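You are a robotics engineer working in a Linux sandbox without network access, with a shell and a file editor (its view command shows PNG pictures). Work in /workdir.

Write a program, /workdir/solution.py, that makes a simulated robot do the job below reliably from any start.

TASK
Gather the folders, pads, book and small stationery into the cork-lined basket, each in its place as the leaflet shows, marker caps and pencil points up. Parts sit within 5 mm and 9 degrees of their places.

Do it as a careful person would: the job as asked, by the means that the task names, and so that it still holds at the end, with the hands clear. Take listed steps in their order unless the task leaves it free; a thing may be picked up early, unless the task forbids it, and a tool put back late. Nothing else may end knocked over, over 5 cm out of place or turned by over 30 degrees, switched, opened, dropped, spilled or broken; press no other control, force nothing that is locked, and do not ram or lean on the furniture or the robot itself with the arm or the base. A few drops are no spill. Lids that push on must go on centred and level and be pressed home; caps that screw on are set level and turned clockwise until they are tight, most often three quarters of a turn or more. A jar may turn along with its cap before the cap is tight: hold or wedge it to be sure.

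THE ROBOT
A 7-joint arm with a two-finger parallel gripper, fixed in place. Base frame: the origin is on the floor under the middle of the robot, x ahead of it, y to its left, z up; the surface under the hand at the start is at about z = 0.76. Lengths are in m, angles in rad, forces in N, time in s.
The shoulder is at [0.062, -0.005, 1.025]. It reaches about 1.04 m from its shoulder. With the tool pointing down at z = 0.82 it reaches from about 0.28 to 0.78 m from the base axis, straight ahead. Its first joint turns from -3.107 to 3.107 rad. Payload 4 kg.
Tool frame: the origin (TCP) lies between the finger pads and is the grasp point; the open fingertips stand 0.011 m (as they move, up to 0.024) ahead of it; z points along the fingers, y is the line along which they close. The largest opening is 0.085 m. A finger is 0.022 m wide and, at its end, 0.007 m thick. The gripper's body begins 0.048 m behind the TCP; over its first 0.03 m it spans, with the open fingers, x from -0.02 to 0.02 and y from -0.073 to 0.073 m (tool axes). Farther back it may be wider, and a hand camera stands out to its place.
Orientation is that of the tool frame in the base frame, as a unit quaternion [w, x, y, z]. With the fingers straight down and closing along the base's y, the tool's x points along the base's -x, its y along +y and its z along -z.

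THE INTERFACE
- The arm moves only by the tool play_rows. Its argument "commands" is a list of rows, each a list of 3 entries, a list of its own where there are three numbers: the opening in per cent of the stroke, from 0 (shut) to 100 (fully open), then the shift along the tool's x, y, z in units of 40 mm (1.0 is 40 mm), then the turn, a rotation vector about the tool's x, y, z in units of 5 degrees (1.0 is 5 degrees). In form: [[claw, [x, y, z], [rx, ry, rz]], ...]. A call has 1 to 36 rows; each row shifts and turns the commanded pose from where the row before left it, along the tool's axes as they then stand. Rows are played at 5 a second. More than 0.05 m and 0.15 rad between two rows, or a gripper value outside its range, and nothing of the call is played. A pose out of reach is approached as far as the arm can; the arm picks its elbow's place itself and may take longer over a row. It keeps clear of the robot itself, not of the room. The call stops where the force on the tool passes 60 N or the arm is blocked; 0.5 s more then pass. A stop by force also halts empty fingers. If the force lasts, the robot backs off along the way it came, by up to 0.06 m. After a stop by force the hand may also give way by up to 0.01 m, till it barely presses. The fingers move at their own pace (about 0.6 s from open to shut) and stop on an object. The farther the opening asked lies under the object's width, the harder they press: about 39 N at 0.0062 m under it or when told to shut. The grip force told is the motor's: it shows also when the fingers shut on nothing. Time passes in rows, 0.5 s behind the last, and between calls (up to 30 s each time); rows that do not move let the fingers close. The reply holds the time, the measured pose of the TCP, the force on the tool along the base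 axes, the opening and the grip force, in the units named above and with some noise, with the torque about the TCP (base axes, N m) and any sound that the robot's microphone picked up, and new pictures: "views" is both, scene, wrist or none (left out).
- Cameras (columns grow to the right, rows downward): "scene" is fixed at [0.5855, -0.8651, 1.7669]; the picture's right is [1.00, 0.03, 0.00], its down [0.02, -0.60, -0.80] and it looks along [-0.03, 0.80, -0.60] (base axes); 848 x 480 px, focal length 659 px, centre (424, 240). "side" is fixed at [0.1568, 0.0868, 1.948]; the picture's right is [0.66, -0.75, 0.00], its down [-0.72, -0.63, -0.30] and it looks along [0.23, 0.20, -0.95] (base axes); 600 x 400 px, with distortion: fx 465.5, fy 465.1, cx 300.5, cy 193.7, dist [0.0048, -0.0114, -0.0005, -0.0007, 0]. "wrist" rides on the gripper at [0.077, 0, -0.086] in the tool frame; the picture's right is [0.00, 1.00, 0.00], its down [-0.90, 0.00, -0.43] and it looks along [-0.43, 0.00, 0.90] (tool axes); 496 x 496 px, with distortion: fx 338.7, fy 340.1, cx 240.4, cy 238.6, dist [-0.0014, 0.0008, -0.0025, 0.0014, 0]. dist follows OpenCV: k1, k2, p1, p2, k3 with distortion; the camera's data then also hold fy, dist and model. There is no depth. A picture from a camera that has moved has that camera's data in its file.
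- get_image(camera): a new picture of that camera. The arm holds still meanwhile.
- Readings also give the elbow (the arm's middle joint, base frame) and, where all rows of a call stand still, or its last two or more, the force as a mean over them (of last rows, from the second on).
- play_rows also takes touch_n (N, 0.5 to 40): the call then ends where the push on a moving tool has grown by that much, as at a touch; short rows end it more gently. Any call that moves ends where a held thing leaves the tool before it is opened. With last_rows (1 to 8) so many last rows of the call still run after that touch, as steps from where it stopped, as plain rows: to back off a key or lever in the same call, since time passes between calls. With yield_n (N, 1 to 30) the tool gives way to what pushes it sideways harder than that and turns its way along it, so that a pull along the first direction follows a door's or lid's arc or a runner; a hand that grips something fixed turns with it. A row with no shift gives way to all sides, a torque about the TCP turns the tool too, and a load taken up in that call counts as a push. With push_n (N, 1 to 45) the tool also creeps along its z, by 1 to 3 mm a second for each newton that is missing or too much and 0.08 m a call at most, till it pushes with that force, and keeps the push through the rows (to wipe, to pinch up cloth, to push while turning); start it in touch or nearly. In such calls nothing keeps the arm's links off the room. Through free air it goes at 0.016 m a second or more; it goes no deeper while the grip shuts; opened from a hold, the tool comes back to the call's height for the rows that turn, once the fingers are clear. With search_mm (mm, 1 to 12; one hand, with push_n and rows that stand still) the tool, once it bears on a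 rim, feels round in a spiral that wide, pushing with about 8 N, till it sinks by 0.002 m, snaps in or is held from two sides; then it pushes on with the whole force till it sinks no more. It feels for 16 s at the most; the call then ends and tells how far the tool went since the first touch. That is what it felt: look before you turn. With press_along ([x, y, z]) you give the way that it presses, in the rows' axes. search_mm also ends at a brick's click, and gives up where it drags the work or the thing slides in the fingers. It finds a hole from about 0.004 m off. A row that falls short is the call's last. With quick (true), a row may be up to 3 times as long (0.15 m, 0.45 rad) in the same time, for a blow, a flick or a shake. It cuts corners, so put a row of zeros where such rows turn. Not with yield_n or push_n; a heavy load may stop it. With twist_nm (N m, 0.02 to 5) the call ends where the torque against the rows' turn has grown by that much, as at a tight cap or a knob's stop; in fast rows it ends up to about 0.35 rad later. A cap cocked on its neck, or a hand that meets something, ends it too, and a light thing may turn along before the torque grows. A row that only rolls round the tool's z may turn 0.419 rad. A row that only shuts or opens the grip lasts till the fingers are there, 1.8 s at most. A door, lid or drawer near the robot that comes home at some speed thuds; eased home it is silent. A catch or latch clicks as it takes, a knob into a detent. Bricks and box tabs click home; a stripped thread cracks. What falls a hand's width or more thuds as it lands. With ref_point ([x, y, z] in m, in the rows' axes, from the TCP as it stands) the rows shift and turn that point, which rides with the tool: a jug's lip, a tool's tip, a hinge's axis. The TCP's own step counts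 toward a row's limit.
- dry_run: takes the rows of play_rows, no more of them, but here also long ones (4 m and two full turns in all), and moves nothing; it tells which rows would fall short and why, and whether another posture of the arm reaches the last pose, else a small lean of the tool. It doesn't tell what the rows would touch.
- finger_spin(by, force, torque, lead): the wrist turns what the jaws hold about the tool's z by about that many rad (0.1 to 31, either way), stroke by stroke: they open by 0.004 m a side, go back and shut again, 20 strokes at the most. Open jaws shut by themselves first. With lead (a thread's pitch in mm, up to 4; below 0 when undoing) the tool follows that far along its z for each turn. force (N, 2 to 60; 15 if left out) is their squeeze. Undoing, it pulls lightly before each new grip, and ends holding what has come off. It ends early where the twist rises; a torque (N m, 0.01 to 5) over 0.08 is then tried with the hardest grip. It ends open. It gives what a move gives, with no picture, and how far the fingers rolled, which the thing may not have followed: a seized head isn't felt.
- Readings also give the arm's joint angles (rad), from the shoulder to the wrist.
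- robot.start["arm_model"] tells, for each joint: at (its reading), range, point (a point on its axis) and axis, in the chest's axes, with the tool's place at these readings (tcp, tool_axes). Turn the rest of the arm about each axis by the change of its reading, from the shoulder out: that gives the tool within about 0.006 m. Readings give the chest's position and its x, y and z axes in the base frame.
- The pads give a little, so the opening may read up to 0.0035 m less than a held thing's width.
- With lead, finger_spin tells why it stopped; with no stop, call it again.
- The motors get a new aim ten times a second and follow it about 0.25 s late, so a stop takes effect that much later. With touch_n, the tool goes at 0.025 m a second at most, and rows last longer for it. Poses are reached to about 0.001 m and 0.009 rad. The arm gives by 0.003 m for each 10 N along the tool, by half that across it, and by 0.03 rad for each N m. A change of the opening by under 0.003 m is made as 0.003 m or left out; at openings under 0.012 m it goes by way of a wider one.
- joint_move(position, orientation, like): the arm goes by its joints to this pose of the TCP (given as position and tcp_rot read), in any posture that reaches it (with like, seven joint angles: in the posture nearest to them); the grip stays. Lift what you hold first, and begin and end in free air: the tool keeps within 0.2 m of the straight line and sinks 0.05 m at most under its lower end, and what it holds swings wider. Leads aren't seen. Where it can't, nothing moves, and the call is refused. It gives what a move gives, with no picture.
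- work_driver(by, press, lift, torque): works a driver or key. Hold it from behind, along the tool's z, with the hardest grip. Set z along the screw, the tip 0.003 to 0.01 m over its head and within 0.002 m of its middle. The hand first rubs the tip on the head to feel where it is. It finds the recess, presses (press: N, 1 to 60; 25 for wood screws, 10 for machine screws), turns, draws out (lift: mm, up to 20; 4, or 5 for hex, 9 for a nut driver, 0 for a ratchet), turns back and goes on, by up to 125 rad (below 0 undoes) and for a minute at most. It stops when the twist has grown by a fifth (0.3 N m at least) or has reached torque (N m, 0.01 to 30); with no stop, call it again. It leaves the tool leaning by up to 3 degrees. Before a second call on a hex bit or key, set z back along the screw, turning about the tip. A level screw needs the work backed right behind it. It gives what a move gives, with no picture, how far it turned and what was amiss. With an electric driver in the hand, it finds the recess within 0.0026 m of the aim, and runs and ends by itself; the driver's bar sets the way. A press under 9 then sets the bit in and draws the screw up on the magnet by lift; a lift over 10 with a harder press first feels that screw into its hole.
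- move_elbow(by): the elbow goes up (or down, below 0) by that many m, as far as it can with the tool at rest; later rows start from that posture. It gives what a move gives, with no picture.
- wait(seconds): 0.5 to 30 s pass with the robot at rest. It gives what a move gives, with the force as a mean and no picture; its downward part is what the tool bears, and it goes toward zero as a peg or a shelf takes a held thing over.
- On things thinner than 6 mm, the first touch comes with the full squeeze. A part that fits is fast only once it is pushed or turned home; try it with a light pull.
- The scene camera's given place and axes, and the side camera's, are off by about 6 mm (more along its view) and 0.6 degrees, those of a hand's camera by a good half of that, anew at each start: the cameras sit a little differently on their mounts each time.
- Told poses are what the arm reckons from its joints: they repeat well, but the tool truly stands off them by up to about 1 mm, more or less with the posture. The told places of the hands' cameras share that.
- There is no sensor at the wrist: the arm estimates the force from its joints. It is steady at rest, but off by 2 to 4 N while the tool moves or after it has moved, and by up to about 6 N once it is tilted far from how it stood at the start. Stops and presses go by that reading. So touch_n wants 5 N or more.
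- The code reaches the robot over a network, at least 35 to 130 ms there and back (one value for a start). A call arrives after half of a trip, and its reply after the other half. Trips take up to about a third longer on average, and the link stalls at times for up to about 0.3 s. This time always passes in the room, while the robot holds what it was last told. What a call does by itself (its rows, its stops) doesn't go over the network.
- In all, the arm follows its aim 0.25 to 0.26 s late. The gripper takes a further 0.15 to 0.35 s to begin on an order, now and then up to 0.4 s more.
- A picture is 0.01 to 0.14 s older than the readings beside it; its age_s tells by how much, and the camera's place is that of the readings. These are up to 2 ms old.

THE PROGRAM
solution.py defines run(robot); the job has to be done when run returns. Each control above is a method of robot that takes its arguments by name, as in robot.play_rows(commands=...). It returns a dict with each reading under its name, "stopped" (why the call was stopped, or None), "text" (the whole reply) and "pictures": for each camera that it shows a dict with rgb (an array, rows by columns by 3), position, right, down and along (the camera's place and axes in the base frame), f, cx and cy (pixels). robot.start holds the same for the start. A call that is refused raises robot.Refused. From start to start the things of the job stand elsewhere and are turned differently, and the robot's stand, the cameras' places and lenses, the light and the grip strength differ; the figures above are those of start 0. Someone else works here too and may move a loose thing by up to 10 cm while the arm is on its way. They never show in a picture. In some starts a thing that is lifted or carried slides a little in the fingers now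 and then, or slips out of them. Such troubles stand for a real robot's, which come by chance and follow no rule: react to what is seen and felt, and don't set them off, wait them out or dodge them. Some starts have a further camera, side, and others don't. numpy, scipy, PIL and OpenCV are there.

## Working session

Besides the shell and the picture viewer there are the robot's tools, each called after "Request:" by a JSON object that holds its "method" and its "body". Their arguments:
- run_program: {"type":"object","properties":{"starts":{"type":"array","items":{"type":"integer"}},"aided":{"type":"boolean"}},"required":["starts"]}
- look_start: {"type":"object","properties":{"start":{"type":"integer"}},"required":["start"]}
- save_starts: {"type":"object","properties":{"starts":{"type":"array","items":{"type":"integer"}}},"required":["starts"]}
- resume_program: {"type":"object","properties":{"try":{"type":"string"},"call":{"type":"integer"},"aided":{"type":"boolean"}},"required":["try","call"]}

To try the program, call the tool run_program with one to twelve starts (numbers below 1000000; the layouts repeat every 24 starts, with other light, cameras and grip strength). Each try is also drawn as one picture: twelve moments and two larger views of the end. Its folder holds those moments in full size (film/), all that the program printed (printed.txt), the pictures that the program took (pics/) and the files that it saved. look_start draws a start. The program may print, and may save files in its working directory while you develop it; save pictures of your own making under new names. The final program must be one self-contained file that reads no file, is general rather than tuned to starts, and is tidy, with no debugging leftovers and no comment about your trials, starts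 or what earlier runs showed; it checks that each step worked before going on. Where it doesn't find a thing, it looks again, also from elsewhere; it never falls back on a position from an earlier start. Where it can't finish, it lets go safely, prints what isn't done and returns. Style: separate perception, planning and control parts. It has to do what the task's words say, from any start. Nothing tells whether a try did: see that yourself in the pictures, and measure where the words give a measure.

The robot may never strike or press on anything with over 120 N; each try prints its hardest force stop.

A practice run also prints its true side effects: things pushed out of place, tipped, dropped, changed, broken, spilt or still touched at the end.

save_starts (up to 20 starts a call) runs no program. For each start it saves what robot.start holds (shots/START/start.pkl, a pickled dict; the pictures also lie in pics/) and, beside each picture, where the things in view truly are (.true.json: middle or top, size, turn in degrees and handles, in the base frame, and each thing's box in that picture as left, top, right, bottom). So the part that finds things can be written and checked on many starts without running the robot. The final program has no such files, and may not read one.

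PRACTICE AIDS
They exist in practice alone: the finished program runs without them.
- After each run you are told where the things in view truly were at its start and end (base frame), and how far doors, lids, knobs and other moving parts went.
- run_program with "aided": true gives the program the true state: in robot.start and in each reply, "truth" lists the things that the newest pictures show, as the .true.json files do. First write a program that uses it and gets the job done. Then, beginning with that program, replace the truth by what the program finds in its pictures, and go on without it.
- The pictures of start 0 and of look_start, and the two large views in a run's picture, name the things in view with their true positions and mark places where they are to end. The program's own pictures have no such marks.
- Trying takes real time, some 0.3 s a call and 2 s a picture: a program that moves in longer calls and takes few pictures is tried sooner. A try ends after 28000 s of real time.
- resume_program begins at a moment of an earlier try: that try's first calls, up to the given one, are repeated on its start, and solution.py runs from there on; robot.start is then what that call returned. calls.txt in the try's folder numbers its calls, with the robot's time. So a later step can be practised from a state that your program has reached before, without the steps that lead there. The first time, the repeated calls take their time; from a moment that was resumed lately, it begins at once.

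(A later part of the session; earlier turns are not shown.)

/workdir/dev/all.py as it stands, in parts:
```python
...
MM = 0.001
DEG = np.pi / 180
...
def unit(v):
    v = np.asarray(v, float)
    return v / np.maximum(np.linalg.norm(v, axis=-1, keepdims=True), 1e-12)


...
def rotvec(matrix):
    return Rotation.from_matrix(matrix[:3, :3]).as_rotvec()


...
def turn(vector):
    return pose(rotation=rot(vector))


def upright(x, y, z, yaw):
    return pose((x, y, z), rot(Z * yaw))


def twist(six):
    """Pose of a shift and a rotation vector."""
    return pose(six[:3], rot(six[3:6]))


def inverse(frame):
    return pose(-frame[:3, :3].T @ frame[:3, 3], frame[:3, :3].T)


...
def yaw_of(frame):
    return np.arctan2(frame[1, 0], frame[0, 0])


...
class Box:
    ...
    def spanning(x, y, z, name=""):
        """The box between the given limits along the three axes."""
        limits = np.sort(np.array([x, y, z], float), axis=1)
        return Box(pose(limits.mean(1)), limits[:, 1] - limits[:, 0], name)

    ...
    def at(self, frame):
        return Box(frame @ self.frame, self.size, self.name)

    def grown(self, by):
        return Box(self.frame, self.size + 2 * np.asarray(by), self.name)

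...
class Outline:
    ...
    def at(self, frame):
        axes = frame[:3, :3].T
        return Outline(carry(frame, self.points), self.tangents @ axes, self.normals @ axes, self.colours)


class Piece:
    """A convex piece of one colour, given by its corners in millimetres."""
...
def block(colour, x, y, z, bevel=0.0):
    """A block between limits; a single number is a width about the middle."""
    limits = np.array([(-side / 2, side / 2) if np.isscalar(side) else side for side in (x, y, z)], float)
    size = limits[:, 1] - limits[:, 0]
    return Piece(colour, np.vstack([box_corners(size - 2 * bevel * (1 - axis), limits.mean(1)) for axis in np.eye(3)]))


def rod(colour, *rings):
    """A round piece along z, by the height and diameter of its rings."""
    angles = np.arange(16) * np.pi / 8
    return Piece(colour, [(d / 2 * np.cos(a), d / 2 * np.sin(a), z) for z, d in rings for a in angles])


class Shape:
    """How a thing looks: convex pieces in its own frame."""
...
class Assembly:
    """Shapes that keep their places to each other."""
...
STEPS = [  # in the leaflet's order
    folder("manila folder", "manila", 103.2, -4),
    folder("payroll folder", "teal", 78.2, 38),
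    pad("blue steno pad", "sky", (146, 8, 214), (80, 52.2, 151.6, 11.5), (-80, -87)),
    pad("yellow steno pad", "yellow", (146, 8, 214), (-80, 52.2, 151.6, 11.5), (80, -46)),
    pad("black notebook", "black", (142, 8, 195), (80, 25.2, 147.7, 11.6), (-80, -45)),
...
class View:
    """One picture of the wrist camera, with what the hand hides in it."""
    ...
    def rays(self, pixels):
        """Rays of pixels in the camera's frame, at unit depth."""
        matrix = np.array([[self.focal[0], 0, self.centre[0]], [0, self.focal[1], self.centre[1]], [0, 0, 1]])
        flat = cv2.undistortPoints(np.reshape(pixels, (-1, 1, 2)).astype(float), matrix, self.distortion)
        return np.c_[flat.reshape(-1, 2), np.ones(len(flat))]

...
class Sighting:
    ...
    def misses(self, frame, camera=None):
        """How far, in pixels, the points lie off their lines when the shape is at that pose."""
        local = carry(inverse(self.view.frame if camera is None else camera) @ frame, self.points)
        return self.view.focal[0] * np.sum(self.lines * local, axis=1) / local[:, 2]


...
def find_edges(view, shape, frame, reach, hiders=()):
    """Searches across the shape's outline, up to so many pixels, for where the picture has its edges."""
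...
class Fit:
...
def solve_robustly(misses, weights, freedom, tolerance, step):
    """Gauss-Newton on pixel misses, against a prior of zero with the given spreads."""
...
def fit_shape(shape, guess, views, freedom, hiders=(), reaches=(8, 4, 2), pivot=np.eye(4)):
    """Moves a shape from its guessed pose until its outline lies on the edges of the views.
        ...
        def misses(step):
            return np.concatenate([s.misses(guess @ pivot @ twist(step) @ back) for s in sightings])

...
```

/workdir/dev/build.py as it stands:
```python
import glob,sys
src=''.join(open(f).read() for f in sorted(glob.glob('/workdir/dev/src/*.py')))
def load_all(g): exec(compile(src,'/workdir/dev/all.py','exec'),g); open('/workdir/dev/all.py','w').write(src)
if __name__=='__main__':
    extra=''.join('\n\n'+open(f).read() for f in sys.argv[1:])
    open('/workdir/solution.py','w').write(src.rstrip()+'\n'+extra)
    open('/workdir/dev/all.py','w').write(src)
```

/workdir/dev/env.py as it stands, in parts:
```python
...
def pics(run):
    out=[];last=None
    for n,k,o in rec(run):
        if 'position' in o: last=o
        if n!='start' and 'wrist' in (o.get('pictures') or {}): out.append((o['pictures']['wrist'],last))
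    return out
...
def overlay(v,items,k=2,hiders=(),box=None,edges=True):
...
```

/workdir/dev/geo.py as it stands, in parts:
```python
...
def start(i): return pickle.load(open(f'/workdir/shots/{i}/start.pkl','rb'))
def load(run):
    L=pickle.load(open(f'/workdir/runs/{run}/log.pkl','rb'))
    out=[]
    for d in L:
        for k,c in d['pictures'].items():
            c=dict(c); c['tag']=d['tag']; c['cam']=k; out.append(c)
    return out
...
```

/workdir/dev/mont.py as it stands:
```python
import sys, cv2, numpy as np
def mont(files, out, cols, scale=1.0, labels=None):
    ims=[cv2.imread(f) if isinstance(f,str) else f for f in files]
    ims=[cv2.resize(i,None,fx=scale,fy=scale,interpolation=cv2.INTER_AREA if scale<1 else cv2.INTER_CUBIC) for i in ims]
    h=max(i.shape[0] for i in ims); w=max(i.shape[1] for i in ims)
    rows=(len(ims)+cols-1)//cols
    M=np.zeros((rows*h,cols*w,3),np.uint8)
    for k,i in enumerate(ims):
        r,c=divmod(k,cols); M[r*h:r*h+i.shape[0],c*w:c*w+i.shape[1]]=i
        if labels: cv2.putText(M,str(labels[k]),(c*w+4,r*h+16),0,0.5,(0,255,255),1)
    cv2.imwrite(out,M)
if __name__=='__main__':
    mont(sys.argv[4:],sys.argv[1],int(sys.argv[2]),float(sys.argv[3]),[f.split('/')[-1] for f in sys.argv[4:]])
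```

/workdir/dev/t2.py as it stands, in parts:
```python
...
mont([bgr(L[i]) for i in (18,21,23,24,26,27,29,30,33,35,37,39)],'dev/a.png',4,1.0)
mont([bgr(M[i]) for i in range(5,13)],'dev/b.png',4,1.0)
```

```bash
cd /workdir && cat > dev/shapefit.py <<'E'
from env import *
_init=Piece.__init__
def init(s,c,k): _init(s,c,k); s.raw=np.asarray(k,float)*MM
Piece.__init__=init
def bary(shape,pts):
    raw=np.vstack([p.raw for p in shape.pieces]);E=[];o=0
    for p in shape.pieces:
        for a,b in p.ends: E.append((o+np.argmin(abs(p.raw-a).sum(1)),o+np.argmin(abs(p.raw-b).sum(1))))
        o+=len(p.raw)
    E=np.array(E);a,b=raw[E[:,0]],raw[E[:,1]]
    t=np.clip(((pts[:,None]-a)*(b-a)).sum(2)/((b-a)**2).sum(1),0,1);d=np.linalg.norm(a+t[...,None]*(b-a)-pts[:,None],axis=2);k=d.argmin(1)
    return E[k],t[np.arange(len(k)),k][:,None]
def shapefit(make,p0,sig,cases,reaches=(8,6,4,3,2,2),free=(.01,.01,1e-4,1e-4,1e-4,.2)):
    """cases: list of (views,guess[,extra args to make])"""
    p0=np.array(p0,float);n=len(p0);x=np.zeros(n+6*len(cases));fr=np.r_[np.broadcast_to(sig,n)*MM,np.tile(free,len(cases))]
    for r in reaches:
        S=[]
        for i,(V,g,*a) in enumerate(cases):
            sh=make(p0+x[:n]/MM,*a);F=g@twist(x[n+6*i:n+6*i+6])
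            for v in V:
                s=find_edges(v,sh,F,r)
                if len(s.points): S.append((i,s,*bary(sh,s.points)))
        def f(x):
            R=[np.vstack([q.raw for q in make(p0+x[:n]/MM,*c[2:]).pieces]) for c in cases];out=[]
            for i,s,e,t in S:
                s.points=R[i][e[:,0]]*(1-t)+R[i][e[:,1]]*t;out.append(s.misses(cases[i][1]@twist(x[n+6*i:n+6*i+6])))
            return np.concatenate(out)
        w=np.concatenate([s[1].weights for s in S]);x,sp=solve_robustly(f,w,fr*np.sqrt(max(1,w.sum()/60)),max(.7,r/4),x)
    print('params',(p0+x[:n]/MM).round(1).tolist(),'med',np.median(abs(f(x))).round(2),'found',len(w),'of',sum(s[1].expected for s in S))
    return p0+x[:n]/MM,[c[1]@twist(x[n+6*i:n+6*i+6]) for i,c in enumerate(cases)]
C4=twist([0.0013,-0.0007,-0.0029,0.003,0.0041,0.0043]);G4=(1,1,1)
L4=[View(c,0.0853,C4,G4) for c in load('004_start4')];M4=[View(c,0.0853,C4,G4) for c in load('005_start4')]
def onz(v,px,z):
    d=v.rays(np.array(px,float))[0]@v.frame[:3,:3].T;return v.eye+d*(z-v.eye[2])/d[2]
E
cat > dev/t4.py <<'E'
from shapefit import *
ims=[]
def show(sh,F,V,r=80):
    for v in V: ims.append(overlay(v,[(sh,F)],2,box=(F[:3,3]+Z*.02,r)))
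def st(p,col,L):
    h=L/2
    prof=[(-h,p[0],0),(-h,p[0],4),(h+p[1],p[0],0),(h+p[1],p[0],4),(-h+p[2],p[3],p[4]),(p[5]*h/46,p[6],p[7]),(p[8]*h/46,p[9],p[10]),(p[11]*h/46,p[12],p[13]),(h+p[14],p[15],p[16]),(h+p[17],p[18],p[19]),(h+p[20],p[21],p[22])]
    return Shape(Piece(col,[(x,s*y,z) for x,y,z in prof for s in (-1,1)]))
p0=[11,-2, 0,9,16, -28,8,24, 10,6.5,28, 36,6,29, -1,7,22, -6,11,20, 0,8,15]
p,F=shapefit(st,p0,1.5,[(L4[23:26]+L4[29:31],upright(.306,-.163,.76,-103*DEG),'red',92),(L4[26:29],upright(.319,.089,.76,43*DEG),'yellow',66)])
show(st(p,'red',92),F[0],L4[23:26]);show(st(p,'yellow',66),F[1],L4[26:29]);print([(f[:2,3],np.degrees(yaw_of(f))) for f in F])
c=onz(M4[5],(222,148),.805);mk=lambda p:Shape(block('pink',p[0],p[1],(0,p[2])))
g=max((fit_shape(mk([45,45,45]),upright(c[0],c[1],.76,y),M4[5:6],(.01,.01,1e-4,1e-4,1e-4,.2)) for y in np.arange(0,90,10)*DEG),key=lambda f:f.support).frame
p,F=shapefit(mk,[45,45,45],5,[(M4[5:11],g)]);show(mk(p),F[0],M4[6:8])
c=onz(M4[8],(193,185),.798);mk=lambda p:Shape(block('blue',p[0],p[1],(0,p[2])))
g=max((fit_shape(mk([60,20,38]),upright(c[0],c[1],.76,y),M4[8:9],(.01,.01,1e-4,1e-4,1e-4,.2)) for y in np.arange(0,180,10)*DEG),key=lambda f:f.support).frame
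p,F=shapefit(mk,[60,20,38],5,[(M4[8:11],g)]);show(mk(p),F[0],M4[9:11])
c=onz(M4[7],(186,78),.76);mk=lambda p:Shape(rod('black',(0,p[0]),(p[1],p[0])),rod('orange',(p[1],p[2]),(p[3]-1,p[2]),(p[3],p[2]-2)))
p,F=shapefit(mk,[19,9,20,85],5,[([M4[i] for i in (5,6,7,8,11,12)]+L4[29:31],upright(c[0],c[1],.76,0))],reaches=(14,10,8,6,4,3,2,2));show(mk(p),F[0],[M4[7],M4[12],L4[30]],100)
t=[t for t in json.load(open('shots/4/pics/000_scene.true.json'))['things'] if 'charger' in t['name']][0];print(t)
mk=lambda p:Shape(block('grey',p[0],p[1],(0,p[2]),p[3]))
p,F=shapefit(mk,[38,24,42,2.2],3,[(L4[29:32]+[M4[11]],upright(*t['centre'][:2],.76,t['yaw']*DEG))]);show(mk(p),F[0],L4[29:31])
mont([cv2.resize(i,(320,320)) for i in ims],'dev/a.png',5)
E
python3 dev/t4.py
```

```text
params [11.0, -3.0, 1.2, 8.2, 19.6, -31.7, 10.9, 22.7, 10.4, 7.5, 28.7, 37.3, 6.1, 30.2, -0.5, 6.9, 24.1, -7.3, 11.1, 23.6, 0.6, 6.2, 14.6] med 0.42 found 674 of 696
[(array([ 0.3054, -0.1644]), np.float64(-103.1941988219921)), (array([0.3191, 0.0892]), np.float64(43.17389635716497))]
params [45.2, 44.9, 41.6] med 0.22 found 446 of 449
params [60.2, 20.1, 37.9] med 0.28 found 146 of 236
params [20.6, 11.4, 21.5, 85.6] med 0.29 found 576 of 650
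{'name': 'wall charger', 'centre': [0.373, -0.273, 0.79], 'size': [0.038, 0.024, 0.061], 'yaw': -58.0, 'tilt': 0, 'foot_top_z': [0.76, 0.821], 'box': [404, 318, 423, 341]}
params [37.5, 23.2, 42.8, 1.5] med 0.28 found 242 of 287
```

View /workdir/dev/a.png

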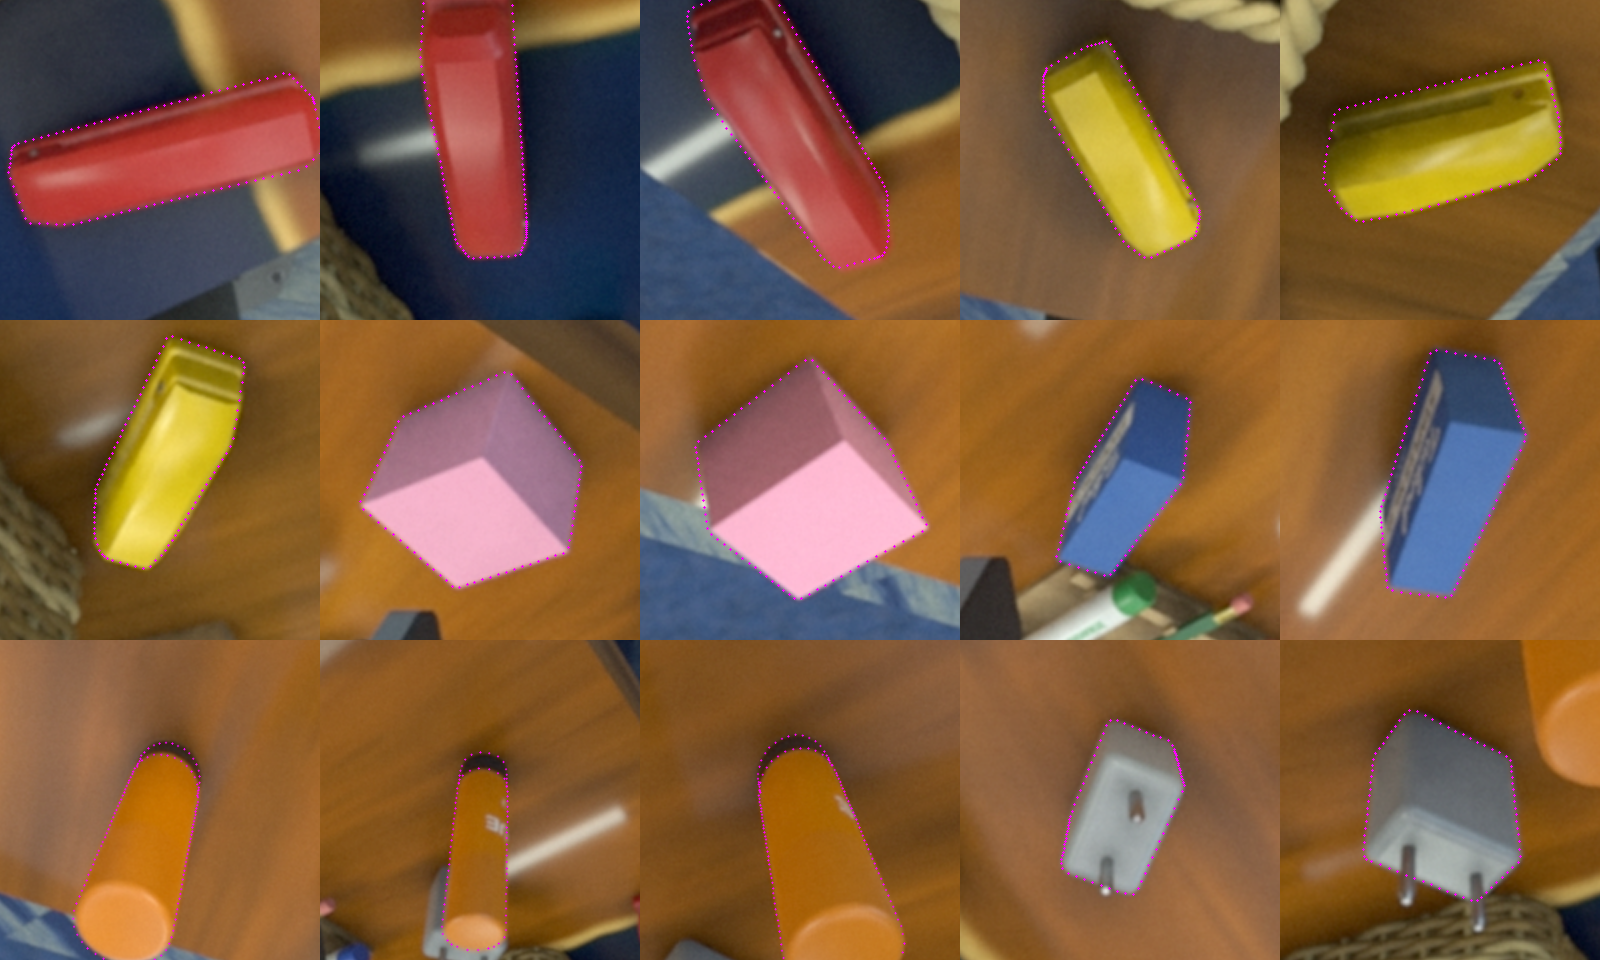

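```bash
cd /workdir && cat > dev/t4.py <<'E'
from shapefit import *
T=json.load(open('shots/4/pics/000_scene.true.json'))['things']
for t in T:
    if 'penc' in t['name'] or 'mark' in t['name']: print(t['name'],t['centre'],t['yaw'])
ims=[]
P=[t for t in T if 'penc' in t['name']];K=[t for t in T if 'mark' in t['name']]
d=np.array(P[0]['centre'])-P[1]['centre'];d=unit(d)
if d[1]<0:d=-d
rest=upright(*np.mean([p['centre'][:2] for p in P],0),.76,np.arctan2(d[1],d[0])-np.pi/2)
V=L4[17:23]
mk=lambda p,c:Shape(rod(c,(0,p[0]),(2.5,p[1]),(p[2],p[3])),rod('white',(p[2],p[4]),(p[5],p[4])),rod(c,(p[5],p[6]),(130,p[7]),(134,p[8]),(p[10],p[9])))
fr=(.003,.003,.005,.02,.02,1e-4)
p,F=shapefit(mk,[11,14,11,15,16,96,16,15,13,9,136],1.5,[(V,rest@PART[c+' marker'].home,c) for c in ('red','green','blue')],free=fr)
items=[(mk(p,c),f) for c,f in zip(('red','green','blue'),F)]
for f in F: print((inverse(rest)@f)[:3,3]*1000,(inverse(rest)@f)[:3,2])
mk=lambda p:Shape(rod('eraser',(0,p[0]-1),(1,p[0]),(p[1],p[0])),rod('green',(p[2],p[3]),(p[4],p[3])),rod('wood',(p[4],p[5]),(p[6],p[7])))
p,F=shapefit(mk,[6.5,7,19,7.4,157,6.8,170,2],1.5,[(V,rest@PART[c+' pencil'].home) for c in ('left','right')],free=fr)
items+=[(mk(p),f) for f in F]
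for f in F: print((inverse(rest)@f)[:3,3]*1000,(inverse(rest)@f)[:3,2])
ims=[overlay(V[i],items,2)[:800] for i in (1,4)]
mont(ims,'dev/a.png',2,0.85)
# rack
m=[t for t in T if t['name']=='manila folder'][0]
g=upright(*m['centre'][:2],.76,m['yaw']*DEG);g=g if g[:2,0]@g[:2,3]>0 else g@turn(Z*np.pi)
R=[p for p in STEPS if p.kind in('flat','pack')];V=L4[32:42]
A=Assembly((p.shape,p.home) for p in R)
hid=lambda g:[b.grown(-.0005).at(g@p.home) for p in R for b in p.bodies]+[Box.spanning((-.165,.165),(-.155,.065),(0,.035)).at(g)]
f=fit_shape(A,g,V,(.005,.005,1e-4,1e-4,1e-4,.03),hid(g));print(f.support,f.count);g=f.frame;items=[]
for p in R:
    f=fit_shape(p.shape,g@p.home,V,(.003,.002,.001,.02,.003,.01),hid(g),reaches=(6,4,2,2));d=inverse(g)@f.frame
    print(p.name,round(f.support,2),f.count,d[:3,3]*1000,np.degrees(rotvec(d)).round(2));items.append((p.shape,f.frame))
mont([overlay(V[i],items,2,hid(g)) for i in (1,5,7,8)],'dev/b.png',2,0.85)
E
python3 dev/t4.py
```

```text
pencil [0.514, -0.317, 0.779] -89.0
pencil [0.515, -0.397, 0.779] -89.0
flip chart marker [0.515, -0.358, 0.783] -89.0
flip chart marker [0.516, -0.438, 0.783] -89.0
flip chart marker [0.513, -0.278, 0.783] -89.0
params [12.3, 15.3, 12.2, 16.5, 16.3, 96.5, 16.4, 16.9, 15.2, 12.0, 136.5] med 0.24 found 1807 of 2131
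[-68.5363  -2.5093  22.6898] [ 1.      0.0062 -0.0008]
[-68.1244 -82.5252  22.9235] [ 1.      0.0069 -0.0002]
[-68.928   77.5355  22.7184] [1.     0.0059 0.0004]
params [5.7, 4.5, 18.3, 6.8, 156.5, 6.5, 169.7, 1.5] med 0.44 found 1438 of 1598
[-87.6962  37.9692  19.9819] [ 1.      0.0063 -0.0027]
[-87.2598 -42.3326  21.0323] [ 0.9999  0.0091 -0.0097]
0.5579673443929025 4661
manila folder 0.75 491 [ 0.2244 -4.1551  6.1666] [-2.11  0.02 -0.18]
payroll folder 0.77 497 [ 0.5302 38.6762  4.5297] [-1.74 -0.06 -0.2 ]
blue steno pad 0.49 848 [-79.7472 -87.2577   4.8498] [ 0.03  0.05 -0.17]
yellow steno pad 0.55 656 [ 79.9934 -46.0215   4.7267] [-0.03  0.06 -0.08]
black notebook 0.54 586 [-80.085  -46.3168   4.6394] [-0.29  0.01 -0.17]
red notebook 0.66 646 [ 79.2842 -88.4413   4.6898] [-0.19 -0.01 -0.07]
battery pack 0.41 527 [ -90.3135 -130.1008    5.383 ] [-0.37 -0.03 -0.18]
book 0.68 720 [  59.5207 -129.539     4.5742] [-0.12 -0.01 -0.18]
```

View /workdir/dev/b.png

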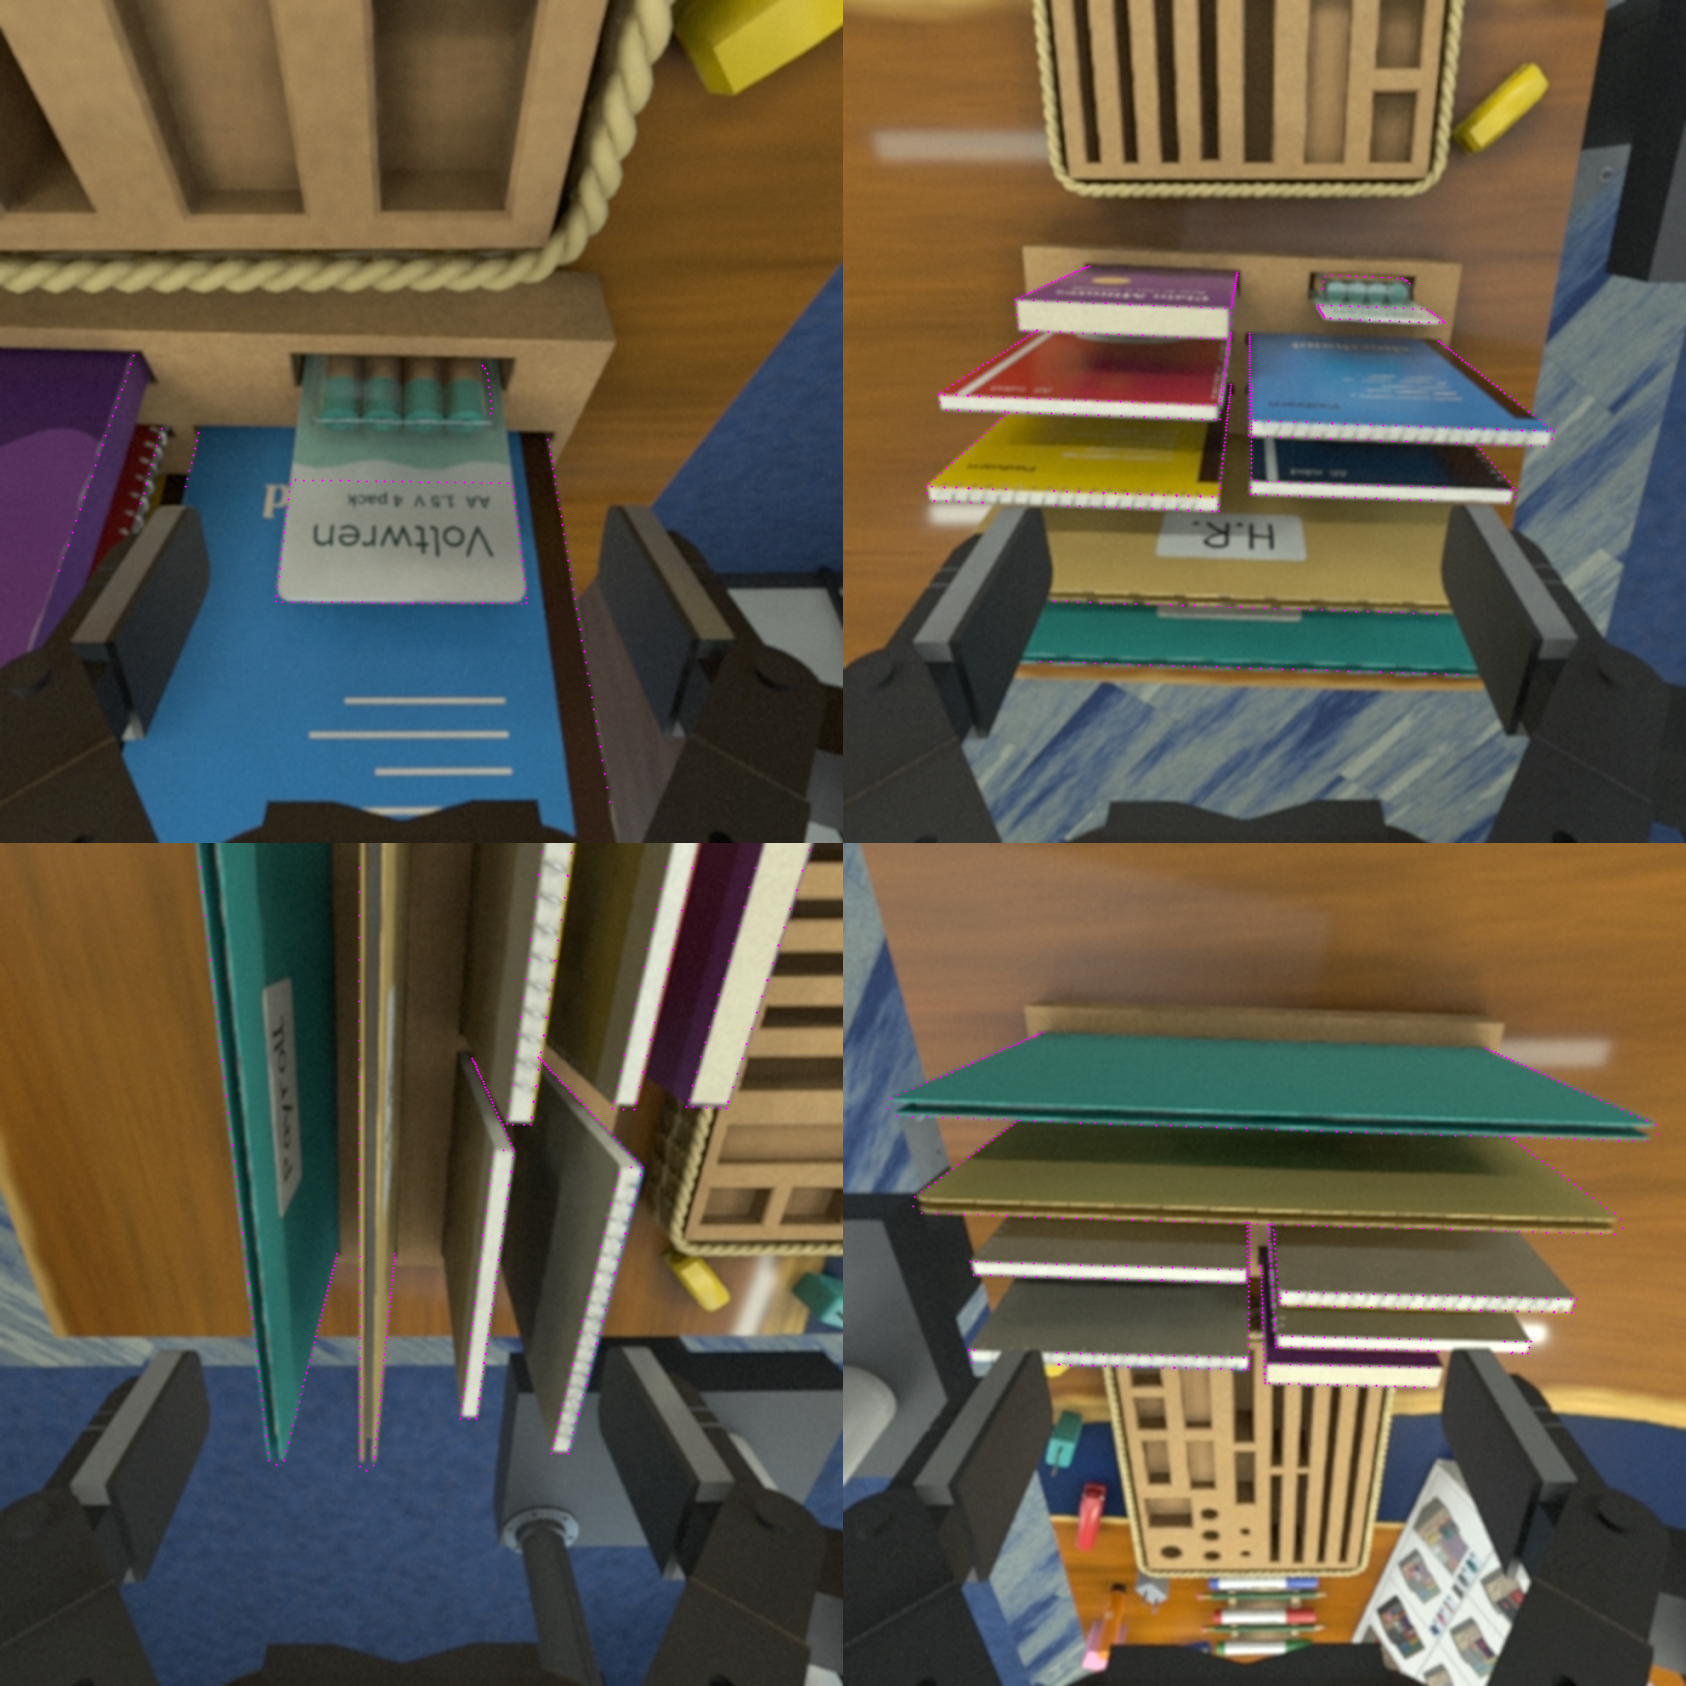

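```bash
cd /workdir && cat > dev/t4.py <<'E'
from shapefit import *
cal=pickle.load(open('dev/cal.pkl','rb'))
# leaflet + pen rest + rack block geometry
ims=[]
V=[L4[40]]+[M4[i] for i in range(13,len(M4))]
print(len(M4))
P=[View(p,0.0853,twist(cal[5][0])) for p,o in pics('006_start5')[:-1]]
S=start(4)['pictures']
mont([np.uint8(v.raw[:,:,::-1]) for v in (M4[-1],M4[-2],L4[17],L4[19],L4[20],L4[22],L4[32],L4[34])],'dev/a.png',4,0.9)
E
python3 dev/t4.py
```

```text
24
```

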